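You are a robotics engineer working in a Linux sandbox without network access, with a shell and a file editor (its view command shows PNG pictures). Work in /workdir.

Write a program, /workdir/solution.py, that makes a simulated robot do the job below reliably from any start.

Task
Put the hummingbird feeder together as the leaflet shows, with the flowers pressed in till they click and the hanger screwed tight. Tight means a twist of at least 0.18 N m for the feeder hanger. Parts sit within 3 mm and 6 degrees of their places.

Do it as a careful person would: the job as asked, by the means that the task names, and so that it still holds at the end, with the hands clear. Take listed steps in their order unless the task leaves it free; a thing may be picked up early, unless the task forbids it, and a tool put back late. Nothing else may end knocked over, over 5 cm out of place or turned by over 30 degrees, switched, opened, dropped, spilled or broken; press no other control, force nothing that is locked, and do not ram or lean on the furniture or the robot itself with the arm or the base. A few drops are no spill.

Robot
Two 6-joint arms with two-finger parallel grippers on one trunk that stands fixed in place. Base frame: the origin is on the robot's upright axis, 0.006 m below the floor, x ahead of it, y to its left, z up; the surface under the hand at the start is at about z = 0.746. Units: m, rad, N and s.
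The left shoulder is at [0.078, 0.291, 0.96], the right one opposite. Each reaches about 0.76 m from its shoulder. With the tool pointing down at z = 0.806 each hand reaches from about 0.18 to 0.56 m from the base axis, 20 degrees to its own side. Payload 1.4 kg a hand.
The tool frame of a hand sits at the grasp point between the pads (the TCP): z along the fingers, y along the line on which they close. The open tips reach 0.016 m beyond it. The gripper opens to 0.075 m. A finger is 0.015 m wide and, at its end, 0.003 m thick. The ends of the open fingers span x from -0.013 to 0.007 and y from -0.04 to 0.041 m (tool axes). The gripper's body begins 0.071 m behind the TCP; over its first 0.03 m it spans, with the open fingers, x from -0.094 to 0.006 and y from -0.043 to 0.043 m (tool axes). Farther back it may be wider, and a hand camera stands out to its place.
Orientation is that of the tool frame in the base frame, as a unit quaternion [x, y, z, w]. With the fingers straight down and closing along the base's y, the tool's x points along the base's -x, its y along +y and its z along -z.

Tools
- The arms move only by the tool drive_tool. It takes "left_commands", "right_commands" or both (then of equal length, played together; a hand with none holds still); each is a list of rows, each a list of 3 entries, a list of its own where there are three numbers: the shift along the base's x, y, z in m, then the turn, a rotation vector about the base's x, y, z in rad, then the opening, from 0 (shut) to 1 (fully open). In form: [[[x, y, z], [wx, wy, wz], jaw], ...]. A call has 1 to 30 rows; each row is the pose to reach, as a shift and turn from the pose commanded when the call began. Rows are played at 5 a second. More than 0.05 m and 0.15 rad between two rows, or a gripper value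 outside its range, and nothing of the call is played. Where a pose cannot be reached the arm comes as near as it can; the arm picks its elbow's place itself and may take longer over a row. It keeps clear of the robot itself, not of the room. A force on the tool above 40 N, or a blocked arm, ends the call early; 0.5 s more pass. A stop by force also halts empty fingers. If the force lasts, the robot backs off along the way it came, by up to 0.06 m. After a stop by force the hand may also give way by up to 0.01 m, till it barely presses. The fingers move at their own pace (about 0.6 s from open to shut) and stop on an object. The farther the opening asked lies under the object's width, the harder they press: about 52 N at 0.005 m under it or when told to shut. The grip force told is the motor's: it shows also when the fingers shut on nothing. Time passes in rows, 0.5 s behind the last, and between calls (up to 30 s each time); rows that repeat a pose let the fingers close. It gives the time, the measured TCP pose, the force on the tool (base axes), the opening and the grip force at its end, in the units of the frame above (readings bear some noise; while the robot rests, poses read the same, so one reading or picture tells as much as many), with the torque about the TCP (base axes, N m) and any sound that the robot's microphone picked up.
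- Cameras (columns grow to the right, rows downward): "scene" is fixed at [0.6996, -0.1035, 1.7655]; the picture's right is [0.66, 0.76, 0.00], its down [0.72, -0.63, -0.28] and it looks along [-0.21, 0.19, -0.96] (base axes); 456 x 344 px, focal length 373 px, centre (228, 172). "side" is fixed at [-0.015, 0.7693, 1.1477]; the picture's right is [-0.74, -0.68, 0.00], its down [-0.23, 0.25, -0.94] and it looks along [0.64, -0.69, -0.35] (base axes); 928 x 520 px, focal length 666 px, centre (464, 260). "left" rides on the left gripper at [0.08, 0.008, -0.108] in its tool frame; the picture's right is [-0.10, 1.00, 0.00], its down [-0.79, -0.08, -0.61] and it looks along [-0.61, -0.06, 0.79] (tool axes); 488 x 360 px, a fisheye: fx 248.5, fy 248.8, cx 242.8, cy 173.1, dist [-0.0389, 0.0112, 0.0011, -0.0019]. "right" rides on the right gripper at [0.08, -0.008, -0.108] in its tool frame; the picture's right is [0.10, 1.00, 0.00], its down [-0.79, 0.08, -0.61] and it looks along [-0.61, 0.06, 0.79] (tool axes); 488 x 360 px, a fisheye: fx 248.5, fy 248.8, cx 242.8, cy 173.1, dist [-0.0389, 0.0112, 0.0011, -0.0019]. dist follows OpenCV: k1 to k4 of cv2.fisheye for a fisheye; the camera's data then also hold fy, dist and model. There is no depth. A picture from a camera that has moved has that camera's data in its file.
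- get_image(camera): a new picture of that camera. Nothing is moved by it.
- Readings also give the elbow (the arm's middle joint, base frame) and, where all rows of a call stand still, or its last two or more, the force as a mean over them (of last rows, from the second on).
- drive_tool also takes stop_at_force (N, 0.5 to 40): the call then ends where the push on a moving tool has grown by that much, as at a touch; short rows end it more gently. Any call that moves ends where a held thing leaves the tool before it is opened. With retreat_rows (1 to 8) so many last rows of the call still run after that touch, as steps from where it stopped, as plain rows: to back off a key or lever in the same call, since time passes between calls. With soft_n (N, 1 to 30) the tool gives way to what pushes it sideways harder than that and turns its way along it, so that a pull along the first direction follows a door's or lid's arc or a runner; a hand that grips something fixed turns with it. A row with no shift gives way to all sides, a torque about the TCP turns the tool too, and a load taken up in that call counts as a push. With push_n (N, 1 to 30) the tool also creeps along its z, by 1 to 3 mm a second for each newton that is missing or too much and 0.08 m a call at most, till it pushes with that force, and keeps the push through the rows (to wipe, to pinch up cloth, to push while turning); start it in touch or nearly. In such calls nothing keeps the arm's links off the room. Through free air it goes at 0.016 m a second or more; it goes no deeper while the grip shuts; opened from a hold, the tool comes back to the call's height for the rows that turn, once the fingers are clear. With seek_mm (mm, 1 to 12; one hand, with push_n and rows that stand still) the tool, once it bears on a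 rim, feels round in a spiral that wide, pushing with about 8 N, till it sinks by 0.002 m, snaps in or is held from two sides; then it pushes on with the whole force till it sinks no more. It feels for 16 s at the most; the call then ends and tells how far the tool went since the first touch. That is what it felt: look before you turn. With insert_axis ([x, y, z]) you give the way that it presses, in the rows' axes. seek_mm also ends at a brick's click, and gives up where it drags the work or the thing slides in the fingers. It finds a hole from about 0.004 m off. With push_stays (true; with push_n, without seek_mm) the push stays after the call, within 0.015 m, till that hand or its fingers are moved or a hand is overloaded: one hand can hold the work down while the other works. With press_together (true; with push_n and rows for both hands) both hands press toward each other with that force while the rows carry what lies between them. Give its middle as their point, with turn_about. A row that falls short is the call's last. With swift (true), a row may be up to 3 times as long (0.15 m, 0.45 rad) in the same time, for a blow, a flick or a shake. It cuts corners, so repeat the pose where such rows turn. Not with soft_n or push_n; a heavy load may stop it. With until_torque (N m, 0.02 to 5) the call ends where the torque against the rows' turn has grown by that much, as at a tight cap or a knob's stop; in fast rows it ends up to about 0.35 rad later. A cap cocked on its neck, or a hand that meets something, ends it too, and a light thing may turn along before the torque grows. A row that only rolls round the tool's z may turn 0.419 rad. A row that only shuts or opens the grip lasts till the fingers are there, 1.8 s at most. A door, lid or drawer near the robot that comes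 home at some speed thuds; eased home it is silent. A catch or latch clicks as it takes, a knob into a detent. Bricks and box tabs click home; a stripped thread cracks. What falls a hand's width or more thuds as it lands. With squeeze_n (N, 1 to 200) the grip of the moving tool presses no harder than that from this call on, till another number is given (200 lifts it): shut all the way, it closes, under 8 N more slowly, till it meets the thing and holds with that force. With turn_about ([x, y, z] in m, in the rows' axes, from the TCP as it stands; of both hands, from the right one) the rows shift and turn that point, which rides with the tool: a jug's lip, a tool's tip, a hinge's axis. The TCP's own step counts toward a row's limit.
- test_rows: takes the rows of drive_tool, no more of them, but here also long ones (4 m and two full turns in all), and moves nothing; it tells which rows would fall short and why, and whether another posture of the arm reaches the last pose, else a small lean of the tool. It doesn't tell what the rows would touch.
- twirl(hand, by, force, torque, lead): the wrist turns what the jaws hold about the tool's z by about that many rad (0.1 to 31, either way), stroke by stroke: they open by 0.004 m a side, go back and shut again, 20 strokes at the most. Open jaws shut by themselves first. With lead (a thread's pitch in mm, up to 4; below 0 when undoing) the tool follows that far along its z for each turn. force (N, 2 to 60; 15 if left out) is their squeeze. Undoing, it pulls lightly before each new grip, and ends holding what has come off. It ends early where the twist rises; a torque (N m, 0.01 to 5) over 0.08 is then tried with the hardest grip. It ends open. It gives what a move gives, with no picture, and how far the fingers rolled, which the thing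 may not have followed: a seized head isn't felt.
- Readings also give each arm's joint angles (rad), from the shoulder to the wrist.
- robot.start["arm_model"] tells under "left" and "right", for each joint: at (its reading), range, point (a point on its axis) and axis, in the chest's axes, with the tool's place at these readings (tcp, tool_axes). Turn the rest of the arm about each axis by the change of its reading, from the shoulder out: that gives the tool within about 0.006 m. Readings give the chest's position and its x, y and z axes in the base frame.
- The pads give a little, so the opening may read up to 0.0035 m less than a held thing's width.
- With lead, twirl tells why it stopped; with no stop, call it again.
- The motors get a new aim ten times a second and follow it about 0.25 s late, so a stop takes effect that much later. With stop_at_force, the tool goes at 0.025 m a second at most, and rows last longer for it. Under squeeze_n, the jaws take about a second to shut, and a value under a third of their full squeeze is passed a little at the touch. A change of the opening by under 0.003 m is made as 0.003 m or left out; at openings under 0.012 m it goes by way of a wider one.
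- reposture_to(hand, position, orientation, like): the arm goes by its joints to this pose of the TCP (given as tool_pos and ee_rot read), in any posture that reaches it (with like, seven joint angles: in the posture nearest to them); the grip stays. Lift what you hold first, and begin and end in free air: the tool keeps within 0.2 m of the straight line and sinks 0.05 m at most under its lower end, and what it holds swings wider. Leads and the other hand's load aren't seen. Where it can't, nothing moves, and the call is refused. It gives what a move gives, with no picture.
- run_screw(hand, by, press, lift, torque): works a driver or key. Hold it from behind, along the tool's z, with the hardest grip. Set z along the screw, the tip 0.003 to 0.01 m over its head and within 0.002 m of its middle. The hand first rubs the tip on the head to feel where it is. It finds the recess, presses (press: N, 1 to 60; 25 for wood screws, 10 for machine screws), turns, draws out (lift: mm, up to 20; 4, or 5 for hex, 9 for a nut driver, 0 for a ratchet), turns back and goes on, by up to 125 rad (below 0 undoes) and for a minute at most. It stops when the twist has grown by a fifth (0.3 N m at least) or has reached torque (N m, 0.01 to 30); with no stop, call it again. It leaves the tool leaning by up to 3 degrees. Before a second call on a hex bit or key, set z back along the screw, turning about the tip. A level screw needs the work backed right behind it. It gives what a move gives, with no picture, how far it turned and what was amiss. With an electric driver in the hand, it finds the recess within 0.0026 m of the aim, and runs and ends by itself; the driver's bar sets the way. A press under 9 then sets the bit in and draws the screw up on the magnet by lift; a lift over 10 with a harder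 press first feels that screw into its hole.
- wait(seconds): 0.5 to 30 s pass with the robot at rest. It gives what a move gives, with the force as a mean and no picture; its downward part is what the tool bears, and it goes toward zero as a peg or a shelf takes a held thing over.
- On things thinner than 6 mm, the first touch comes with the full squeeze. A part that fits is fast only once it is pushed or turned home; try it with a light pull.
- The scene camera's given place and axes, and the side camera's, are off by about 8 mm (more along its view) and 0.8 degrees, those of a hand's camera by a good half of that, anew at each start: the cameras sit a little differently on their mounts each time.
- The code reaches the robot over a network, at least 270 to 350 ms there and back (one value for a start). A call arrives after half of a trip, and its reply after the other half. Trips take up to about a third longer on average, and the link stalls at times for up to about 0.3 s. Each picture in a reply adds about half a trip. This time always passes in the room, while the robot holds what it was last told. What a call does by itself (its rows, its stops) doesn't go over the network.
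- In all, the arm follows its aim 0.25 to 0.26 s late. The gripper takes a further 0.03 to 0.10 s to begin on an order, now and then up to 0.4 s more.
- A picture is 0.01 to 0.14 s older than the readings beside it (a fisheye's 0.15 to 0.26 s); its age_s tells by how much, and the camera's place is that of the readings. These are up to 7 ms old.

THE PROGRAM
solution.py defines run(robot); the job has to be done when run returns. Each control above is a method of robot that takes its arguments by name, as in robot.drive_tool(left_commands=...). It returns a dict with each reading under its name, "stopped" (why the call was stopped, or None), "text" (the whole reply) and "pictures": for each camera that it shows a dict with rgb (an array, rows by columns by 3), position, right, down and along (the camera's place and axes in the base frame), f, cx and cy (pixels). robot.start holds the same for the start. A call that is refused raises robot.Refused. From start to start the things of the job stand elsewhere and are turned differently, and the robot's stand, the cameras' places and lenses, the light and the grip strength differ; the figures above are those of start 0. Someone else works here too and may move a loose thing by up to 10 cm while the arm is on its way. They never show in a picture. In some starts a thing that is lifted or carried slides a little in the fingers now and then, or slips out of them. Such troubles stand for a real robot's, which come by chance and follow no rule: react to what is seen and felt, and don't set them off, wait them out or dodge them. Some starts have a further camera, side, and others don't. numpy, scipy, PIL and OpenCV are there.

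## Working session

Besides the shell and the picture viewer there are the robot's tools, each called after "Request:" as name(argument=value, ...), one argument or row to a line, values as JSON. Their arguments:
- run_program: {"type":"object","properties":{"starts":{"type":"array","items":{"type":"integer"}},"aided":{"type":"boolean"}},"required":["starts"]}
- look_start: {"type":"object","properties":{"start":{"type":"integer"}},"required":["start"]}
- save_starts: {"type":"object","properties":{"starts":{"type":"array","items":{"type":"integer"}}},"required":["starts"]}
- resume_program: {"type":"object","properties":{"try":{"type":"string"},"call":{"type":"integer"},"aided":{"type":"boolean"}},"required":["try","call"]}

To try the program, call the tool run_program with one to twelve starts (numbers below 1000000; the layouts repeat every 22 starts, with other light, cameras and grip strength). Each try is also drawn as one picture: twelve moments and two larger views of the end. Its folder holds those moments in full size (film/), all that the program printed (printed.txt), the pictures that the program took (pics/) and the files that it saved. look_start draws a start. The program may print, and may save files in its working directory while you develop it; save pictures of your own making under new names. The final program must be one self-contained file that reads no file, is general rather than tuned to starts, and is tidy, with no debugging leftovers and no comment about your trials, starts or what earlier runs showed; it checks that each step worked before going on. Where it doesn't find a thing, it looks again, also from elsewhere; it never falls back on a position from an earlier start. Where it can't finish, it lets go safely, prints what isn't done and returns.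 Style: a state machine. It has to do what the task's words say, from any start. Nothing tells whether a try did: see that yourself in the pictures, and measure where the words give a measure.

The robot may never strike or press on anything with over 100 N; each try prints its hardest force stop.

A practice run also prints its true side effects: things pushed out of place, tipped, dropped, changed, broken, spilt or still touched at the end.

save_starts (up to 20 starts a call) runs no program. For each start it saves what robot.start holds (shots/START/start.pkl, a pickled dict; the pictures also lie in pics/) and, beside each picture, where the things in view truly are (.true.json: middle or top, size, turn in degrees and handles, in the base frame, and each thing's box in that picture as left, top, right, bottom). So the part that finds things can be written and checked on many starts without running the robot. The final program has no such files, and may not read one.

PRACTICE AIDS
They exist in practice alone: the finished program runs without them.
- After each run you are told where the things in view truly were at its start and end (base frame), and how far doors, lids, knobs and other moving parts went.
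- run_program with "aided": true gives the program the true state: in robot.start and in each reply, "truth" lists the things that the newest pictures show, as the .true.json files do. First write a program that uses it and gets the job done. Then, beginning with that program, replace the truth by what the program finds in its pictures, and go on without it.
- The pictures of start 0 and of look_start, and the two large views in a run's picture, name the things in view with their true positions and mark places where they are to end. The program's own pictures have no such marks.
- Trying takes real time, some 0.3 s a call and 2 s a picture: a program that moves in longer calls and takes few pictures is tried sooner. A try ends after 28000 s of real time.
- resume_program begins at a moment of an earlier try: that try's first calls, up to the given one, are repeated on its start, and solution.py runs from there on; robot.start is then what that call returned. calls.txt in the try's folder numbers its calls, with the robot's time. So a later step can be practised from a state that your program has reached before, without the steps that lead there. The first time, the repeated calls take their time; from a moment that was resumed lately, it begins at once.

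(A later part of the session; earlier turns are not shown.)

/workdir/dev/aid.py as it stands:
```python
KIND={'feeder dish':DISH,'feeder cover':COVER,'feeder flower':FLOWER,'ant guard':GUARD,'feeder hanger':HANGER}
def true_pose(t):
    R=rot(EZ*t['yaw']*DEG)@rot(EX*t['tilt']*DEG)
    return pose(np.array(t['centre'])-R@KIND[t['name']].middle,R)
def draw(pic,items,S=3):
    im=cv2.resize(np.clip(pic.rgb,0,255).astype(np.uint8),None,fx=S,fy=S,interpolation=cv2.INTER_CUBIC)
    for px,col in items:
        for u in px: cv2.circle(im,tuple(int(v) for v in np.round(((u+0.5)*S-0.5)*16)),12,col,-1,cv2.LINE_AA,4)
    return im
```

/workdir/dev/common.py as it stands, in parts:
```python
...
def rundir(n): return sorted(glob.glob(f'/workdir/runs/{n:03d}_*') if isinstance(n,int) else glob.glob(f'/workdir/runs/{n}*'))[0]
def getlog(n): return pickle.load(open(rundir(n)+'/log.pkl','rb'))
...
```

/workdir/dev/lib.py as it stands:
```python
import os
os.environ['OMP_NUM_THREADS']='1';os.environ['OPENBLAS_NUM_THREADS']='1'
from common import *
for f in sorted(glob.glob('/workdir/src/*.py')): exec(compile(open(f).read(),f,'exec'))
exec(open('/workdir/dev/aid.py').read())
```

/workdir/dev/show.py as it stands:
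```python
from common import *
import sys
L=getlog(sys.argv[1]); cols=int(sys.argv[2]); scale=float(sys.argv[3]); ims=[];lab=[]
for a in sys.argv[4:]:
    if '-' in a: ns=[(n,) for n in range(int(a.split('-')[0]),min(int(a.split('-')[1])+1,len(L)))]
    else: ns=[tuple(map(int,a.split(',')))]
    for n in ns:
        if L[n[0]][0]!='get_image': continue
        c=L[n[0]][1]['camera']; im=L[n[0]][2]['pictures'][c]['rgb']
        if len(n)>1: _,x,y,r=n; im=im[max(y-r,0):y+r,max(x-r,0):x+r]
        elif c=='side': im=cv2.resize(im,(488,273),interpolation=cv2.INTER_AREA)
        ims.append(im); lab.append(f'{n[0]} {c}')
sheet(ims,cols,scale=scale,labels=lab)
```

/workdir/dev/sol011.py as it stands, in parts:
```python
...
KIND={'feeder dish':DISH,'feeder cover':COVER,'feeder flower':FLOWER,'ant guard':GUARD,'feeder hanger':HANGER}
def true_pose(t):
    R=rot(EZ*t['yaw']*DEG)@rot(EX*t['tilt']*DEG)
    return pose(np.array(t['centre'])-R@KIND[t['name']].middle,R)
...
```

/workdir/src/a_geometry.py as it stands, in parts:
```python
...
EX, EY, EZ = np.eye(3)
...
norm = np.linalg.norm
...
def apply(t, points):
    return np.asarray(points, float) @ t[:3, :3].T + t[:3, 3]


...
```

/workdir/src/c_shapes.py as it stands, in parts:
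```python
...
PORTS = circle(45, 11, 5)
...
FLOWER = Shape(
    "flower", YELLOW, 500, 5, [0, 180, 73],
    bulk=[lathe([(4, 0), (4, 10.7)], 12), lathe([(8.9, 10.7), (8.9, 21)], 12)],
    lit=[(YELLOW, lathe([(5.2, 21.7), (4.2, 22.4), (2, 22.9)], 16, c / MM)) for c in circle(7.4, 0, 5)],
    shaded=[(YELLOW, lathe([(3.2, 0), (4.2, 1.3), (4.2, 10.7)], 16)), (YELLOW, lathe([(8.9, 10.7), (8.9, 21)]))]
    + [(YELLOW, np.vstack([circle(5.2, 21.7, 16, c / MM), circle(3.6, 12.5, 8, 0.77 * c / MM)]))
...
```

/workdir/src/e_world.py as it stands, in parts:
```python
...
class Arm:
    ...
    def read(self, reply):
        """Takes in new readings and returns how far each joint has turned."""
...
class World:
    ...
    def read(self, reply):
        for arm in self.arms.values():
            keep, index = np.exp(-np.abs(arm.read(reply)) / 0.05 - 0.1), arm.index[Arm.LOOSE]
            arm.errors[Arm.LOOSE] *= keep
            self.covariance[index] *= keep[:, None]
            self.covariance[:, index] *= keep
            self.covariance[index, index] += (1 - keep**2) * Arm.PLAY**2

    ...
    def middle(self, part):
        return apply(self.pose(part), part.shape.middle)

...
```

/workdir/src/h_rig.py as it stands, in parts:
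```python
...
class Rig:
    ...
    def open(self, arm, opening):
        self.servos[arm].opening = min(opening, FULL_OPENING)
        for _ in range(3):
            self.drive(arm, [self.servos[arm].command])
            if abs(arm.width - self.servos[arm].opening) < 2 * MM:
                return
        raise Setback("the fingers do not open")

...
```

View /workdir/runs/012_start1/film.png

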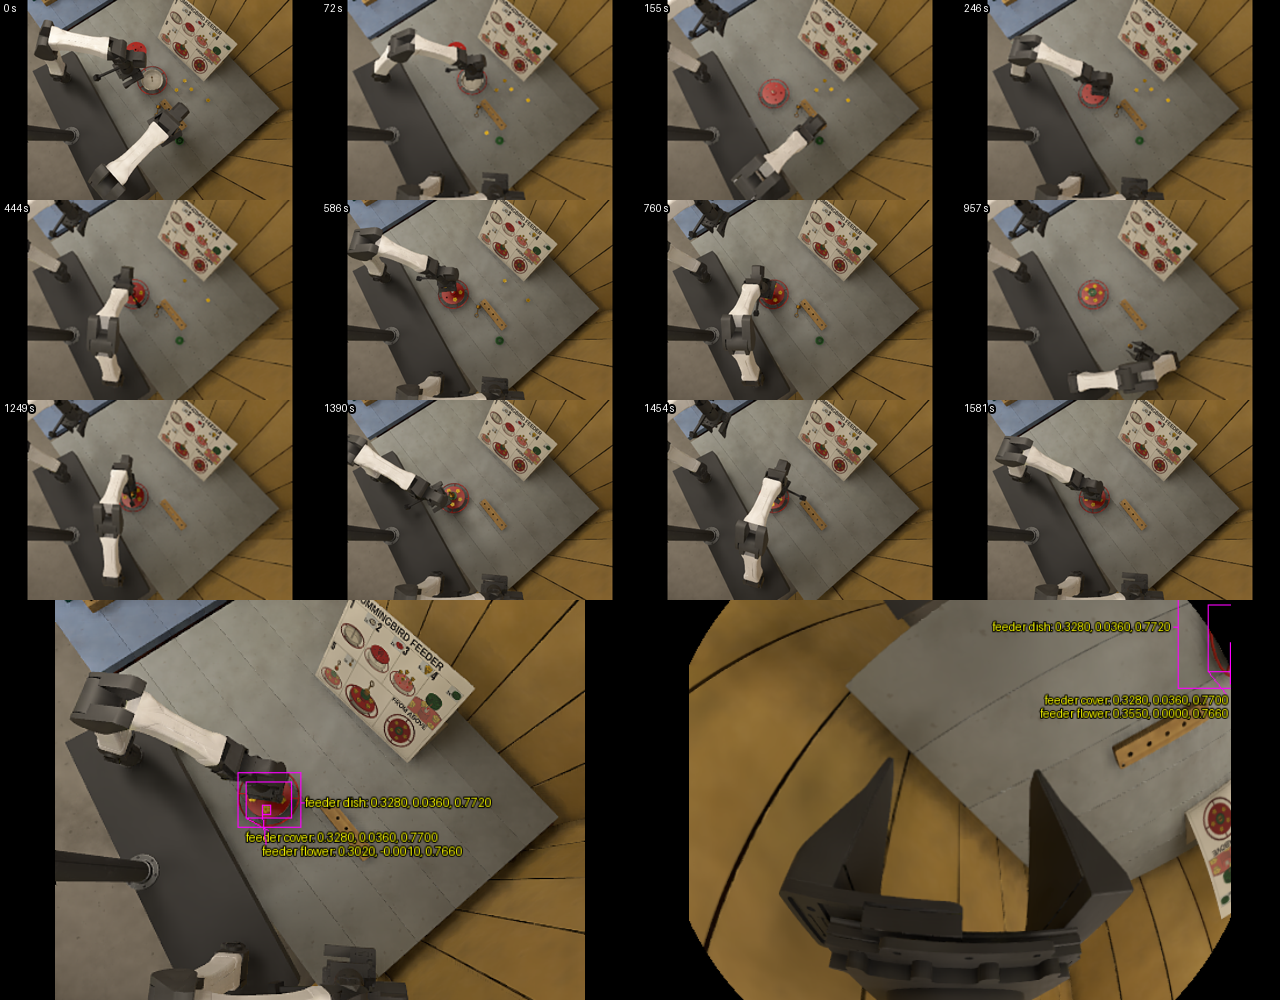

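```bash
cd /workdir && cat > dev/o.sh <<'E'
#!/bin/sh
# o.sh RUN from to : compact log
awk -v a=${2:-0} -v b=${3:-99999} '$1>=a && $1<=b' /workdir/runs/$1*/o.txt | sed -E 's/ (l|r):[0-9.\/]+//g; s/ +/ /g; s/ cpu [0-9]+//; s/0\.([0-9]+)\//.\1\//g; s/\| [acdfhlr]+ /| /; s/\[ /[/g; s/\. / /g; s/\.\]/]/g' | cut -c1-190
E
chmod +x dev/o.sh; dev/o.sh 012_start11 60 330 | grep -v "look\|scout\|adopt" | head -120
```

```text
62 push 1.5 dev [-2.4 3.4 -4.9] F [-1.3 0.9 0.1] M 0.02 []
63 push 1.5 dev [-1.7 1.6 -2.6] F [0.3 0.8 -0.3] M 0.01 []
64 push 1.5 dev [-1.8 2 -0.1] F [-0.5 1 -0.4] M 0.03 []
65 push 0 dev [-1.4 1.6 -0.3] F [-0.2 0.2 0.5] M -0.03 []
67 == VERIFY cover t 137
68 == CHOOSE cover t 137
69 == APPROACH flower t 137
72 pick r [273 -194 753] y60 p20 t-0 r0 g20 c0.3 drop None
72 == GRASP flower t 148
77 shut 22.1 27.9
79 == CARRY flower t 161
79 goal r [293 23 776] y60 p20 t-0 r0 g20 c0.1
79 == INSERT flower t 161
84 push 1.5 dev [-2 -1.5 4.5] F [-1.2 -0.9 6.7] M 0.04 []
88 push 1.5 dev [-1.6 -0.9 -2.9] F [-0.3 -0.4 0.1] M 0.0 []
89 push 0 dev [-1.1 -0.4 -2.6] F [-0.2 -0.8 -0.7] M -0.03 []
91 == VERIFY flower t 183
92 == PRESS flower t 183
95 push 3 dev [-1.4 -3.5 -1.1] F [-0.9 -0.6 5.4] M -0.01 []
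96 push 7 dev [-3.7 -3.8 -2.6] F [0.5 -1.1 8.4] M 0.02 []
97 push 11 dev [-3.7 -4.3 -3.1] F [-0.7 1.1 11.3] M -0.02 []
98 push 15 dev [-3.7 -4.4 -4.4] F [0.5 0.6 15.3] M 0.02 ['snap']
99 push 0 dev [-2.2 -2.8 -1.1] F [-0.4 -0.2 1.1] M 0.0 ['snap']
102 == CHOOSE flower t 200
103 == APPROACH flower t 200
105 pick r [370 -406 753] y-15 p20 t0 r0 g20 c0.1 drop None
105 == GRASP flower t 207
110 shut 22.4 28.0
112 == CARRY flower t 220
112 goal r [314 105 776] y60 p20 t-0 r0 g20 c0.1
112 == INSERT flower t 220
126 push 1.5 dev [-1.5 -1.9 3.2] F [-0.4 -0.9 3.8] M -0.01 []
131 push 1.5 dev [-0 -1.4 3.5] F [0 -1.7 5.6] M 0.03 []
139 push 1.5 dev [-1.8 -1.1 3 ] F [-0.3 -0.8 5.4] M 0.02 []
143 push 1.5 dev [-1.2 -0.1 3 ] F [-0.9 -1.1 1.9] M 0.01 []
154 push 1.5 dev [-0.2 -1.9 3 ] F [-1.7 -2.3 3.3] M -0.02 []
162 push 1.5 dev [-1.3 -2.3 3.4] F [0.1 -1.4 7.3] M 0.01 []
163 !! SETBACK insert the flower does not go in
163 == RECOVER flower t 296
164 push 0 dev [-0.1 -0.5 0.2] F [0.23 1.08 -0.28] M 0.04 []
167 == CARRY flower t 306
167 goal r [313 105 776] y60 p20 t-0 r0 g20 c0.1
167 == INSERT flower t 306
172 push 1.5 dev [-1 -1.2 3.2] F [-0.8 -0.9 5.5] M 0.01 []
178 push 1.5 dev [-0.8 -1.1 3.2] F [-2.2 -1.9 2.8] M -0.05 []
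192 push 1.5 dev [-1.1 -1.7 -4.8] F [-0.2 -0.9 0.5] M -0.04 []
193 push 0 dev [0 -0.3 -1.3] F [-0.9 -0.7 0.2] M 0.0 []
195 == VERIFY flower t 352
196 == PRESS flower t 352
202 push 3 dev [-1.9 -1.9 -1 ] F [0 -1 3.2] M -0.03 []
203 push 7 dev [-2.2 -3.2 -2.6] F [0.6 0.6 6.7] M 0.02 []
204 push 11 dev [-2.6 -2.7 -4.1] F [0.4 0.9 9.6] M 0.02 ['snap']
205 push 0 dev [-0.8 -0.8 -0.3] F [-1.8 -2.3 -0.2] M 0.02 ['snap']
208 == CHOOSE flower t 372
209 == APPROACH flower t 372
212 pick l [370 -96 753] y-45 p20 t0 r0 g20 c0.1 drop None
212 == GRASP flower t 386
220 shut 22.6 28.2
222 == CARRY flower t 403
222 goal l [345 25 776] y-45 p20 t0 r0 g20 c0.1
222 == INSERT flower t 403
231 push 1.5 dev [0.2 0.3 3.6] F [0.2 0.2 5.7] M 0.0 []
235 push 1.5 dev [-0.2 1.2 3.9] F [-0.6 1.3 3.8] M 0.05 []
242 push 1.5 dev [-0.5 0.3 3.8] F [0.1 -0.3 6.3] M 0.0 []
248 push 1.5 dev [-1.1 0.2 3.1] F [-1 1.7 6.4] M 0.03 []
261 push 1.5 dev [-0.4 0.8 3.6] F [-0.6 -1 5.8] M -0.01 []
267 push 1.5 dev [-0.7 1.3 3.5] F [-0.1 0 2.9] M -0.03 []
268 !! SETBACK insert the flower does not go in
268 == RECOVER flower t 470
269 push 0 dev [0.3 1.5 -0.8] F [-0.28 0.15 -0.28] M 0.01 []
272 == CARRY flower t 479
272 goal l [345 25 776] y-45 p20 t0 r0 g20 c0.1
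272 == INSERT flower t 479
277 push 1.5 dev [-1.1 1.1 3.4] F [-1 0.8 5.4] M 0.02 []
283 push 1.5 dev [-0.4 -0.2 3.4] F [-1 1 5.4] M 0.02 []
289 push 1.5 dev [0.2 0.6 3 ] F [-0.7 0.7 8.1] M 0.01 []
297 push 1.5 dev [-2.1 1.4 2.8] F [-1.3 1.3 4 ] M -0.02 []
302 push 1.5 dev [-0.6 0.7 3.2] F [0.1 0.5 5.7] M 0.01 []
308 push 1.5 dev [-2.3 2.2 2.8] F [-0.9 -0.1 2.8] M -0.01 []
309 !! SETBACK insert the flower does not go in
309 == RECOVER flower t 537
310 push 0 dev [-0.5 0.4 0.5] F [0.36 -0.18 0.1 ] M 0.02 []
313 == CARRY flower t 546
313 goal l [346 25 776] y-45 p20 t0 r0 g20 c0.1
313 == INSERT flower t 546
321 push 1.5 dev [-1.2 1.4 3.3] F [0.7 0.4 4 ] M -0.03 []
329 push 1.5 dev [0.3 0 3.2] F [-0.5 1.8 6.4] M 0.02 []
```

```bash
cd /workdir/dev && cat > ins.py <<'E'
"""true stem offset from the nearest port at each contact"""
from lib import *
import sys,re
for run in sys.argv[1:]:
    L=getlog(run); lines=open(rundir(run)+'/o.txt').read().split('\n'); st=''
    for l in lines:
        if ' == ' in l: st=l
        if 'INSERT flower' in st and 'push 1.5' in l:
            n=int(l.split()[0]); out=[]
            for k in (n-2,n-1,n):
                T=[t for t in L[k][2].get('truth',[]) if t['name'] in KIND]
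                c=[t for t in T if t['name']=='feeder cover']; F=[t for t in T if t['name']=='feeder flower']
                if not c or not F: out.append('-'); continue
                h=[a for a in L[n][1] if 'commands' in a][0].split('_')[0]; tp=np.array(L[n][2][h+'_tool_pos'])
                f=min(F,key=lambda t:norm(t['centre']-tp)); P=apply(true_pose(c[0]),PORTS); d=np.array(f['centre'])-EZ*FLOWER.middle[2]-P; d=d[norm(d,axis=1).argmin()]
                out.append(str((d*1e3).round(1))+f" T{f['tilt']}")
            print(run,n,out,l.split('dev')[1].split('F')[0])
print(L[n][2]['truth'][:2])
E
python3 ins.py 012_start11 | head -50
```

```text
012_start11 84 ['[ 0.8 -0.8  6. ] T1', '[ 0.8 -0.8  6. ] T1', '[-1.2 -1.8  0. ] T2']  [-2.  -1.5  4.5] 
012_start11 88 ['[-0.2  0.2  6. ] T2', '[-0.2  0.2  6. ] T2', '[-0.2  0.2 -7. ] T2']  [-1.6 -0.9 -2.9] 
012_start11 126 ['[-0.9 -0.9  6. ] T2', '[-0.9 -0.9  6. ] T2', '[-1.9 -2.9  0. ] T2']  [-1.5 -1.9  3.2] 
012_start11 131 ['[ 0.1 -1.9  8. ] T1', '[ 0.1 -1.9  8. ] T1', '[ 0.1 -2.9  0. ] T1']  [-0.  -1.4  3.5] 
012_start11 139 ['[ 0.1 -0.9  7. ] T1', '[ 0.1 -0.9  7. ] T1', '[-1.9 -1.9  0. ] T1']  [-1.8 -1.1  3. ] 
012_start11 143 ['[-0.9 -0.9  6. ] T1', '[-0.9 -0.9  6. ] T1', '[-1.9 -0.9  0. ] T2']  [-1.2 -0.1  3. ] 
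012_start11 154 ['[ 0.1 -0.9  7. ] T1', '[ 0.1 -0.9  7. ] T1', '[ 0.1 -2.9  0. ] T2']  [-0.2 -1.9  3. ] 
012_start11 162 ['[ 1.1 -0.9  4. ] T2', '[ 1.1 -0.9  4. ] T2', '[-1.9 -2.9  0. ] T2']  [-1.3 -2.3  3.4] 
012_start11 172 ['[ 0.1 -0.9  7. ] T2', '[ 0.1 -0.9  7. ] T2', '[-0.9 -1.9  0. ] T2']  [-1.  -1.2  3.2] 
012_start11 178 ['[0.1 0.1 7. ] T2', '[0.1 0.1 7. ] T2', '[-0.9 -0.9  0. ] T2']  [-0.8 -1.1  3.2] 
012_start11 192 ['[ 0.1 -0.9  6. ] T1', '[ 0.1 -0.9  6. ] T1', '[-0.1 -0.8 -8. ] T1']  [-1.1 -1.7 -4.8] 
012_start11 231 ['[-1.9  1.5  5. ] T2', '[-1.9  1.5  5. ] T2', '[-1.9  1.5  0. ] T2']  [0.2 0.3 3.6] 
012_start11 235 ['[-1.9  1.5  7. ] T2', '[-1.9  1.5  7. ] T2', '[-2.9  2.5  1. ] T4']  [-0.2  1.2  3.9] 
012_start11 242 ['[-2.5  2.   7. ] T4', '[-2.5  2.   7. ] T4', '[-3.5  2.   1. ] T2']  [-0.5  0.3  3.8] 
012_start11 248 ['[-1.5  2.   7. ] T2', '[-1.5  2.   7. ] T2', '[-3.5  2.   1. ] T3']  [-1.1  0.2  3.1] 
012_start11 261 ['[-3.5  2.   7. ] T4', '[-3.5  2.   7. ] T4', '[-3.5  3.   1. ] T3']  [-0.4  0.8  3.6] 
012_start11 267 ['[-2.5  2.   8. ] T3', '[-2.5  2.   8. ] T3', '[-3.5  3.   1. ] T3']  [-0.7  1.3  3.5] 
012_start11 277 ['[-2.5  2.   7. ] T1', '[-2.5  2.   7. ] T1', '[-4.5  3.   1. ] T2']  [-1.1  1.1  3.4] 
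012_start11 283 ['[-2.5  2.   8. ] T2', '[-2.5  2.   8. ] T2', '[-3.5  2.   1. ] T3']  [-0.4 -0.2  3.4] 
012_start11 289 ['[-2.5  3.   6. ] T3', '[-2.5  3.   6. ] T3', '[-2.5  3.   1. ] T2']  [0.2 0.6 3. ] 
012_start11 297 ['[-2.5  1.   9. ] T2', '[-2.5  1.   9. ] T2', '[-5.5  4.   1. ] T6']  [-2.1  1.4  2.8] 
012_start11 302 ['[-2.5  2.   7. ] T5', '[-2.5  2.   7. ] T5', '[-3.5  3.   1. ] T3']  [-0.6  0.7  3.2] 
012_start11 308 ['[-2.5  2.   7. ] T2', '[-2.5  2.   7. ] T2', '[-5.5  5.   1. ] T5']  [-2.3  2.2  2.8] 
012_start11 321 ['[-2.5  2.   7. ] T1', '[-2.5  2.   7. ] T1', '[-4.5  4.   1. ] T2']  [-1.2  1.4  3.3] 
012_start11 329 ['[-3.5  2.   8. ] T2', '[-3.5  2.   8. ] T2', '[-2.5  2.   1. ] T3']  [0.3 0.  3.2] 
012_start11 339 ['[-3.5  2.   8. ] T3', '[-3.5  2.   8. ] T3', '[-3.5  4.   1. ] T3']  [-1.2  0.8  3. ] 
012_start11 357 ['[-2.5  2.   7. ] T3', '[-2.5  2.   7. ] T3', '[-2.5  4.   1. ] T3']  [-0.8  1.1  3.8] 
012_start11 365 ['[-1.5  1.   7. ] T2', '[-1.5  1.   7. ] T2', '[-4.5  3.   1. ] T3']  [-1.7  1.5  3.2] 
012_start11 378 ['[-2.5  2.   5. ] T2', '[-2.5  2.   5. ] T2', '[-3.5  2.   0. ] T3']  [-0.3  0.6  3.8] 
012_start11 391 ['[-2.5  1.   7. ] T1', '[-2.5  1.   7. ] T1', '[-4.5  3.   1. ] T2']  [-1.9  1.7  3.1] 
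012_start11 395 ['[-2.5  2.   7. ] T2', '[-2.5  2.   7. ] T2', '[-3.5  4.   1. ] T2']  [-0.9  2.   3.4] 
012_start11 406 ['[-3.5  1.   6. ] T2', '[-3.5  1.   6. ] T2', '[-4.5  3.   1. ] T2']  [-2.3  0.8  3.5] 
012_start11 412 ['[-2.5  2.   6. ] T2', '[-2.5  2.   6. ] T2', '[-3.5  2.   1. ] T2']  [-0.6  0.5  3.7] 
012_start11 420 ['[-1.5  1.   8. ] T2', '[-1.5  1.   8. ] T2', '[-3.5  3.   1. ] T3']  [-1.3  0.8  3.6] 
012_start11 424 ['[-2.5  1.   7. ] T3', '[-2.5  1.   7. ] T3', '[-3.5  3.   1. ] T2']  [-1.5  0.8  3.5] 
012_start11 437 ['[-2.5  3.   6. ] T2', '[-2.5  2.   6. ] T2', '[-2.5  3.   0. ] T2']  [-0.7  0.8  3.5] 
012_start11 445 ['[-2.5  1.   7. ] T2', '[-2.5  1.   7. ] T2', '[-4.5  3.   1. ] T3']  [-1.3  1.9  3.1] 
012_start11 451 ['[-2.5  2.   7. ] T2', '[-2.5  2.   7. ] T2', '[-2.5  3.   0. ] T2']  [-0.7 -0.2  3.5] 
012_start11 459 ['[-2.5  1.   7. ] T2', '[-2.5  1.   7. ] T2', '[-3.5  3.   0. ] T3']  [-1.1  0.6  3.3] 
012_start11 467 ['[-2.5  2.   7. ] T2', '[-2.5  2.   7. ] T2', '[-4.5  3.   1. ] T3']  [-1.4  2.1  3.2] 
012_start11 471 ['[-3.5  1.   7. ] T3', '[-2.5  1.   7. ] T2', '[-3.5  4.   1. ] T3']  [-1.3  1.9  3.5] 
012_start11 481 ['[-2.5  1.   7. ] T2', '[-2.5  1.   7. ] T2', '[-3.5  2.   1. ] T2']  [-0.7  0.4  3.8] 
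012_start11 486 ['[-2.5  2.   7. ] T3', '[-2.5  2.   7. ] T3', '[-2.9  4.5  1. ] T4']  [-0.7  1.2  3.5] 
012_start11 496 ['[-0.9  3.5  5. ] T2', '[-0.9  3.5  5. ] T2', '[-1.9  4.5  0. ] T2']  [-0.9  0.9  3.3] 
012_start11 501 ['[-1.9  2.5  7. ] T2', '[-1.9  2.5  7. ] T2', '[-2.9  3.5  0. ] T2']  [-1.3 -0.4  3.5] 
012_start11 505 ['[-1.9  2.5  6. ] T2', '[-1.9  2.5  6. ] T2', '[-1.9  3.5  0. ] T3']  [-0.6  0.6  3.5] 
012_start11 513 ['[-1.9  2.5  8. ] T3', '[-1.9  2.5  8. ] T3', '[-3.9  3.5  1. ] T3']  [-0.6  1.4  3.4] 
012_start11 523 ['[-1.9  2.5  7. ] T1', '[-1.9  2.5  6. ] T1', '[-2.9  4.5  1. ] T2']  [-0.9  0.2  3.6] 
012_start11 537 ['[-2.9  3.5  6. ] T1', '[-2.9  3.5  6. ] T1', '[-2.9  5.5  1. ] T2']  [-1.   2.7  3.2] 
012_start11 544 ['[-1.9  3.5  7. ] T1', '[-1.9  3.5  7. ] T1', '[-2.9  4.5  1. ] T1']  [-1.1  0.9  3.7] Exception ignored on flushing sys.stdout:
BrokenPipeError: [Errno 32] Broken pipe
```

```bash
cd /workdir && dev/o.sh 012_start11 209 262 | cut -c1-150; cd dev; python3 show.py 012_start11 3 3 219,244,190,70 222,244,190,70 230,244,190,70 234,244,190,70 241,244,190,70 247,244,190,70
```

```text
209 scout scene d:.96/2/0.4 a:.77/0/1.0 | flower [313 104 767] t0 err [-8 -0.5 -1.1] T0
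209 == APPROACH flower t 372
212 scout left d:.85/4/0.2 a:.94/1/0.3 f:.85/1/1.0 h:.83/8/0.6 f:.57/0/1.0 f:.77/0/0.3 | flower [371 -96 743] t0 err [-8.4 -0.5 -0.8] T0
212 pick l [370 -96 753] y-45 p20 t0 r0 g20 c0.1 drop None
212 == GRASP flower t 386
214 look d:.73/5/0.2 f:.89/1/1.0 a:.98/1/0.4 h:.95/1/0.4 f:.67/2/1.0 | flower [371 -96 743] t0 err [-8.4 -0.5 -0.8] T0
219 look d:.70/5/0.2 f:.83/0/1.0 a:.96/0/0.2 h:.94/1/0.3 f:.60/4/1.0 | flower [371 -96 743] t0 err [-8.4 -0.5 -0.7] T0
220 shut 22.6 28.2
222 look d:.76/6/0.2 f:.63/2/1.0 a:.68/1/0.9 h:.83/3/0.7 f:.68/1/1.0 | flower [369 -95 770] t1 err [-8.7 -1.4 -1.5] T0
222 == CARRY flower t 403
222 goal l [345 25 776] y-45 p20 t0 r0 g20 c0.1
222 == INSERT flower t 403
224 scout left d:.81/3/0.6 c:.88/19/0.5 f:.89/1/0.6 f:.78/1/1.0 f:.84/10/0.9 h:.72/1/0.7 | flower [345 23 804] t1 err [-7 -1.8 -1.4] T1
230 look d:.73/3/0.5 c:.87/5/0.5 f:.85/3/0.9 f:.84/4/0.9 f:.72/2/0.9 h:.69/0/0.7 | flower [345 25 780] t0 err [-7.2 -2 -2.5] T2
231 push 1.5 dev [0.2 0.3 3.6] F [0.2 0.2 5.7] M 0.0 []
234 look d:.76/2/0.5 c:.86/6/0.5 f:.86/1/0.9 f:.83/2/0.9 f:.73/1/0.9 h:.76/1/0.7 | flower [345 25 782] t2 err [-6.9 -2.2 -2.8] T2
235 push 1.5 dev [-0.2 1.2 3.9] F [-0.6 1.3 3.8] M 0.05 []
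241 look d:.78/2/0.6 c:.84/2/0.5 f:.87/1/0.9 f:.84/1/0.9 f:.74/1/0.9 h:.70/0/0.7 | flower [345 25 782] t2 err [-7.2 -3.3 -3.1] T4
242 push 1.5 dev [-0.5 0.3 3.8] F [0.1 -0.3 6.3] M 0.0 []
247 look d:.76/2/0.5 c:.89/1/0.5 f:.86/1/1.0 f:.83/2/0.9 f:.74/0/0.9 h:.71/0/0.7 | flower [346 25 782] t1 err [-7 -3.3 -3 ] T2
248 push 1.5 dev [-1.1 0.2 3.1] F [-1 1.7 6.4] M 0.03 []
255 look d:.76/2/0.6 c:.88/1/0.5 f:.88/0/1.0 f:.85/1/0.9 f:.75/1/0.9 h:.74/0/0.7 | flower [346 23 782] t1 err [-6.1 -2.7 -3.6] T2
260 look d:.80/4/0.6 c:.84/1/0.5 f:.88/0/1.0 f:.83/1/0.9 f:.73/1/0.9 h:.69/1/0.7 | flower [345 25 782] t1 err [-6.3 -3.3 -3.5] T4
261 push 1.5 dev [-0.4 0.8 3.6] F [-0.6 -1 5.8] M -0.01 []
```

View /workdir/dev/a.png

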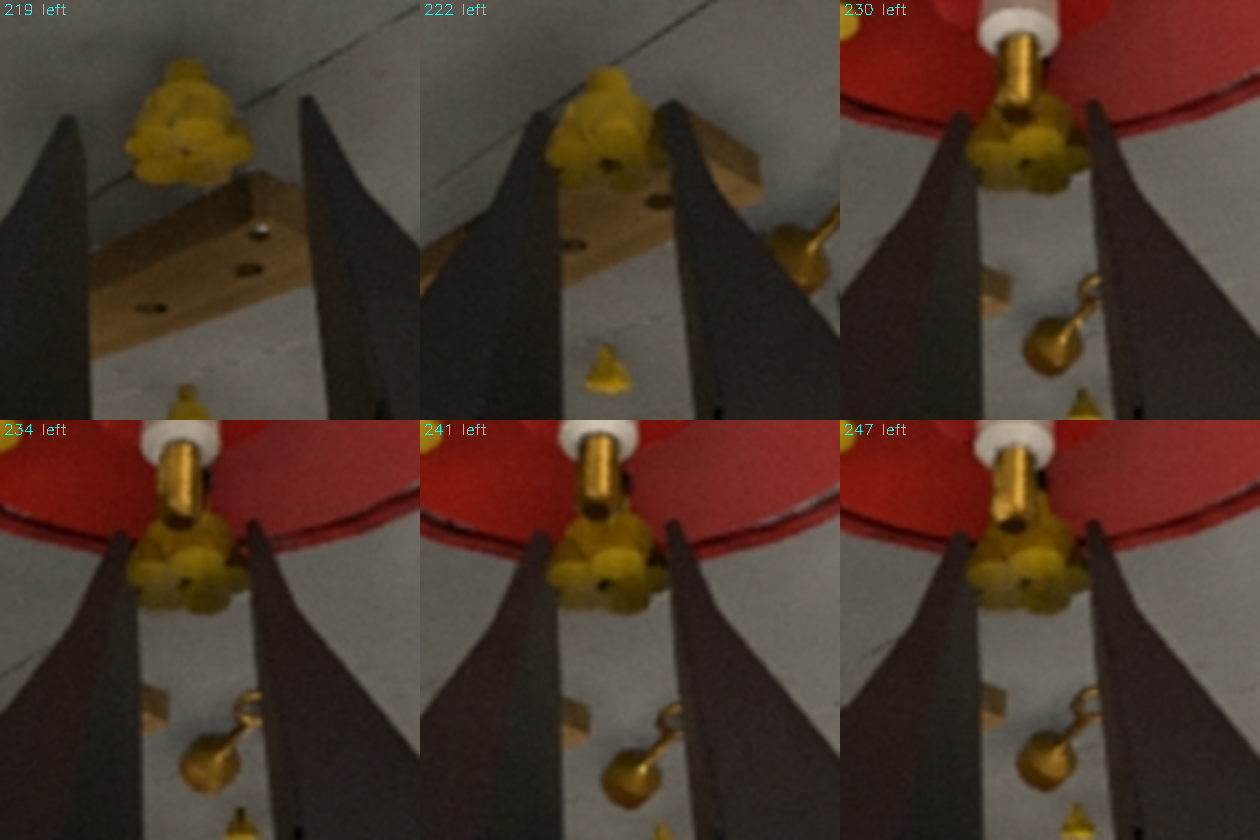

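```bash
cd /workdir/dev && sed -i 's/for k in (n-2,n-1,n)/for k in (n-1,n)/; $d' ins.py && python3 ins.py 012_start1/ 2>/dev/null | cut -c11- | head -30; python3 ins.py 012_start8 | cut -c11- | awk 'NR%2==1' | head -30; ./o.sh 012_start8 | grep "goal\|SETB" | head -32
```

```text
 94 ['[-1.9  1.2  5. ] T0', '[-0.2 -1.  -9. ] T0']  [-2.3 -1.6 -4.2] 
 142 ['[-1.  -1.8  7. ] T1', '[-4.  -2.8  0. ] T1']  [-1.8 -2.1  3.1] 
 164 ['[-1.  -1.8  7. ] T1', '[-3.  -2.8  0. ] T1']  [-0.9 -1.2  3.8] 
 184 ['[-2.  -0.8  7. ] T1', '[-3.   0.2  0. ] T1']  [-0.6 -0.5  3.3] 
 201 ['[-1.  -0.8  7. ] T1', '[-3.  -2.8  0. ] T1']  [-1.4 -1.2  3.1] 
 216 ['[-3.  -0.8  6. ] T1', '[-4.  -2.8  0. ] T1']  [-2.  -2.   3.2] 
 234 ['[-2.  -1.8  7. ] T1', '[-5.  -0.8  0. ] T3']  [-1.7 -1.5  3.4] 
 265 ['[-1.  -0.8  8. ] T2', '[-3.  -1.8  0. ] T2']  [-1.  -1.1  3.7] 
 278 ['[-1.   0.2  7. ] T1', '[-5.  -1.8  0. ] T3']  [-3.  -0.9  3.6] 
 308 ['[-1.  -1.8  6. ] T2', '[-2.  -1.8  0. ] T2']  [-0.7 -1.   3.6] 
 330 ['[-2.  -0.8  7. ] T1', '[-3.  -1.8  0. ] T2']  [-0.9 -0.4  3.2] 
 343 ['[-2.  -0.8  7. ] T2', '[-2.  -1.8  0. ] T3']  [ 0.2 -0.7  3.5] 
 356 ['[-1.   0.2  7. ] T3', '[-3.  -0.8  0. ] T4']  [-0.9 -1.   3.1] 
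 377 ['[-1.  -0.8  7. ] T0', '[-3.  -1.8  0. ] T2']  [-2.  -1.   3.9] 
 392 ['[-2.  -1.8  6. ] T2', '[-2.  -1.8  0. ] T2']  [-1.6  0.7  3.5] 
 410 ['[-2.  -0.8  7. ] T3', '[-3.  -1.8  0. ] T3']  [-1.6 -0.7  3.5] 
 428 ['[-2.  -1.8  7. ] T2', '[-3.  -0.8  0. ] T2']  [-1.2 -1.2  3. ] 
 438 ['[-1.  -0.8  7. ] T2', '[-2.   0.2  0. ] T2']  [ 0.6 -0.1  3.1] 
 448 ['[-2.  -0.8  7. ] T2', '[-2.  -1.8  0. ] T2']  [-1.1 -1.2  3.5] 
 553 ['[-1.2 -2.   3. ] T0', '[-0.1 -0.2 -9. ] T1']  [-2.6 -1.4 -3. ] 
43 goal r [350 -50 799] y45 p20 t-0 r0 g20 c0.1
61 goal l [349 -51 781] y-45 p20 t0 r0 g20 c0.1
83 goal r [362 -8 778] y45 p20 t-0 r0 g20 c0.1
119 goal r [392 -52 778] y30 p20 t-0 r0 g20 c0.1
185 !! SETBACK insert the flower does not go in
189 goal r [392 -52 778] y30 p20 t-0 r0 g20 c0.1
235 !! SETBACK insert the flower does not go in
238 !! SETBACK recover stopped in row 18 (right hand): the held thing left the tool; the commanded pose is now the measured one
252 goal r [392 -52 778] y30 p20 t-0 r0 g20 c0.1
309 !! SETBACK insert the flower does not go in
313 goal r [392 -52 778] y30 p20 t-0 r0 g20 c0.1
357 !! SETBACK insert the flower does not go in
361 goal r [392 -52 778] y30 p20 t-0 r0 g20 c0.1
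411 !! SETBACK insert the flower does not go in
415 goal r [392 -52 778] y30 p20 t-0 r0 g20 c0.1
449 !! SETBACK insert the flower does not go in
453 goal r [392 -52 778] y30 p20 t-0 r0 g20 c0.1
454 !! SETBACK insert stopped in row 8 (right hand): the held thing left the tool; the commanded pose is now the measured one
493 !! SETBACK grasp stopped in row 1 (right hand): the held thing left the tool; the commanded pose is now the measured one
516 goal r [392 -52 778] y15 p40 t-0 r0 g20 c1.6
544 goal r [357 -97 778] y60 p40 t-0 r0 g20 c1.7
581 !! SETBACK grasp stopped in row 1 (right hand): the held thing left the tool; the commanded pose is now the measured one
628 goal r [470 220 745] y75 p50 t-90 r0 g20 c1.0
653 goal l [310 -25 779] y-45 p35 t0 r0 g20 c0.9
689 !! SETBACK approach no way to take up the flower
697 !! SETBACK search the next part is nowhere to be seen
699 !! SETBACK search the next part is nowhere to be seen
701 !! SETBACK search the next part is nowhere to be seen
703 !! SETBACK search the next part is nowhere to be seen
705 !! SETBACK search the next part is nowhere to be seen
707 !! SETBACK search the next part is nowhere to be seen
709 !! SETBACK search the next part is nowhere to be seen
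```

```bash
cd /workdir/dev && ./o.sh 012_start14 25 125 | cut -c1-140 | grep -v "==" | awk 'NR<22 || NR>60' | head -70
```

```text
25 adopt? hanger 0.70 [381 -12 752] 102
25 adopt? flower 0.71 [520 -154 736] 0
25 scout right d:.84/4/0.5 c:.88/2/0.4 a:.91/1/0.4 h:.68/1/0.6 f:.78/6/1.0 f:.71/3/1.0 | -
27 adopt? flower 0.90 [331 -176 736] 0
27 adopt? flower 0.79 [351 -115 735] 0
27 scout right d:.85/0/0.4 h:.81/12/0.8 a:.73/1/1.0 f:.70/7/0.9 f:.75/0/0.7 f:.90/4/1.0 f:.80/4/1.0 | -
29 adopt? flower 0.81 [551 -210 736] 0
29 adopt? flower 0.64 [519 -154 735] 0
29 scout right d:.87/1/0.2 c:.96/0/0.4 a:.81/5/1.0 f:.64/2/1.0 f:.81/4/1.0 | -
29 leaflet [750 142 867] t0
29 rack [476 -147 743] t0
29 cover [558 375 751] t0 err [0 4.8 0.7] T0
29 dish [422 163 776] t0 err [1.1 3.2 1.1] T0
29 ant guard [594 4 744] t0 err [3.9 4.1 1.9] T0
29 hanger [347 -26 745] t102 err [1.8 3.6 2.3] T102
29 flower [424 -148 747] t0 err [3 3.1 1.2] T0
29 flower [519 -154 747] t0 err [3 3 0.9] T0
29 flower [331 -176 747] t0 err [2.3 2.5 1 ] T0
29 flower [350 -116 747] t0 err [2.4 2.4 0.9] T0
29 flower [551 -210 747] t0 err [4.1 2.9 1 ] T0
30 scout scene d:.95/0/1.0 c:.97/0/1.0 a:.82/1/1.0 | -
78 push 0 dev [0.5 -1 -0.6] F [0.81 -0.23 -0.68] M 0.0 []
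80 !! SETBACK recover stopped in row 7 (left hand): the held thing left the tool; the commanded pose is now the measured one
81 push 0 dev [0.5 -0.3 0.2] F [0.62 0.5 -0.29] M 0.02 ['thud']
84 adopt? ant guard 0.59 [593 1 734] 0
84 scout left d:.70/2/0.7 a:.56/3/1.0 | -
84 !! SETBACK search the next part is nowhere to be seen
85 push 0 dev [0.8 -1 0.1] F [-0.54 -0.23 0.25] M 0.03 ['thud']
87 !! SETBACK search the next part is nowhere to be seen
88 push 0 dev [-0.1 -0.8 1.5] F [-0.11 -0.2 -0.51] M 0.03 ['thud']
90 !! SETBACK search the next part is nowhere to be seen
91 push 0 dev [-0.4 0.1 0.2] F [0.23 0.09 -0.41] M 0.0 ['thud']
92 !! SETBACK search the next part is nowhere to be seen
93 push 0 dev [-0.4 0.1 0.2] F [0.19 0.11 -0.09] M 0.01 ['thud']
94 !! SETBACK search the next part is nowhere to be seen
95 push 0 dev [-0.4 0.1 0.2] F [-0.05 -0.14 -0.53] M -0.05 ['thud']
96 !! SETBACK search the next part is nowhere to be seen
97 push 0 dev [-0.4 0.1 0.2] F [0.19 -0.09 -0.11] M -0.03 ['thud']
98 !! SETBACK search the next part is nowhere to be seen
99 push 0 dev [-0.4 0.1 0.2] F [0.22 -0.07 -0.34] M -0.01 ['thud']
100 !! SETBACK search the next part is nowhere to be seen
101 push 0 dev [-0.4 0.1 0.2] F [0 0.07 -0.36] M -0.02 ['thud']
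102 !! SETBACK search the next part is nowhere to be seen
103 push 0 dev [-0.4 0.1 0.2] F [0.2 -0.02 -0.27] M -0.02 ['thud']
104 !! SETBACK search the next part is nowhere to be seen
105 push 0 dev [-0.4 0.1 0.2] F [-0.22 0.15 -0.28] M 0.0 ['thud']
106 !! SETBACK search the next part is nowhere to be seen
107 push 0 dev [-0.4 0.1 0.2] F [0.17 0.05 -0.18] M 0.02 ['thud']
108 !! SETBACK search the next part is nowhere to be seen
109 push 0 dev [-0.4 0.1 0.2] F [-0.01 0.08 -0.32] M 0.04 ['thud']
110 !! SETBACK search the next part is nowhere to be seen
111 push 0 dev [-0.4 0.1 0.2] F [0.2 -0.04 -0.53] M 0.01 ['thud']
112 !! SETBACK search the next part is nowhere to be seen
113 push 0 dev [-0.4 0.1 0.2] F [0.01 -0.11 -0.33] M -0.01 ['thud']
114 !! SETBACK search the next part is nowhere to be seen
115 push 0 dev [-0.4 0.1 0.2] F [0.24 0.5 -0.41] M 0.0 ['thud']
116 !! SETBACK search the next part is nowhere to be seen
117 push 0 dev [-0.4 0.1 0.2] F [0.08 -0.07 -0.32] M 0.01 ['thud']
118 !! SETBACK search the next part is nowhere to be seen
119 push 0 dev [-0.4 0.1 0.2] F [0.15 -0.05 -0.39] M -0.01 ['thud']
120 !! SETBACK search the next part is nowhere to be seen
```

```bash
cd /workdir/dev && ./o.sh 012_start14 30 52 | cut -c1-140; python3 show.py 012_start14 3 0.9 40-47 82-84; ls ../runs/012_start14/film
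```

```text
30 scout scene d:.95/0/1.0 c:.97/0/1.0 a:.82/1/1.0 | -
30 == APPROACH cover t 62
33 scout left c:.88/5/1.0 | cover [558 374 751] t0 err [-0.4 4.4 0.8] T0
33 pick l [558 375 759] y15 p20 t-0 r0 g20 c0.1 drop None
33 == GRASP cover t 76
35 look c:.86/4/0.9 | cover [558 374 751] t0 err [-0.3 4.3 0.9] T0
38 look c:.79/1/0.8 | cover [558 374 751] t0 err [-0.2 4.2 1 ] T0
39 shut 31.3 28.3
41 look c:.79/1/0.9 | cover [554 374 776] t1 err [-0.4 4.5 1.7] T1
41 == CARRY cover t 89
41 goal l [422 163 783] y-15 p20 t0 r0 g20 c0.1
41 == INSERT cover t 89
43 scout left c:.45/5/0.9 d:.85/0/0.3 h:.69/1/1.0 f:.69/1/1.0 f:.60/0/1.0 | cover [420 163 858] t0 err [1.5 2.8 2.1] T0
44 look c:.69/1/0.9 d:.87/1/0.3 h:.68/0/1.0 f:.69/0/1.0 f:.60/0/1.0 | cover [420 163 857] t1 err [1.1 3.1 1.1] T0
44 !! SETBACK insert the feeder is not where it was
44 == RECOVER cover t 93
45 push 0 dev [-1.6 0.6 -0.7] F [-0.11 0.01 -0.94] M -0.02 []
48 scout scene d:.95/0/1.0 a:.81/1/1.0 | cover [238 425 957] t15 err [-2.2 0.9 0.8] T15
48 == CARRY cover t 102
48 goal l [422 162 782] y-15 p20 t0 r0 g20 c0.1
48 == INSERT cover t 102
50 adopt? ant guard 0.64 [595 1 735] 0
50 scout left c:.46/7/0.9 d:.84/5/0.2 a:.66/2/0.6 h:.69/1/0.9 f:.78/2/0.7 f:.62/0/1.0 | cover [422 163 858] t0 err [2.5 2.8 1.2] T0
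51 look c:.73/2/0.9 d:.78/8/0.2 a:.70/0/0.6 h:.70/0/0.9 f:.82/0/0.7 f:.66/0/1.0 | cover [420 163 858] t0 err [0.5 3.1 1.5] T0
51 !! SETBACK insert the feeder is not where it was
51 == RECOVER cover t 107
52 push 0 dev [0 -1.2 -0.6] F [0.4 -0.02 -0.96] M 0.02 []
00_0s.png
01_11s.png
02_32s.png
03_61s.png
04_79s.png
05_98s.png
06_117s.png
07_131s.png
08_145s.png
09_180s.png
10_212s.png
11_240s.png
```

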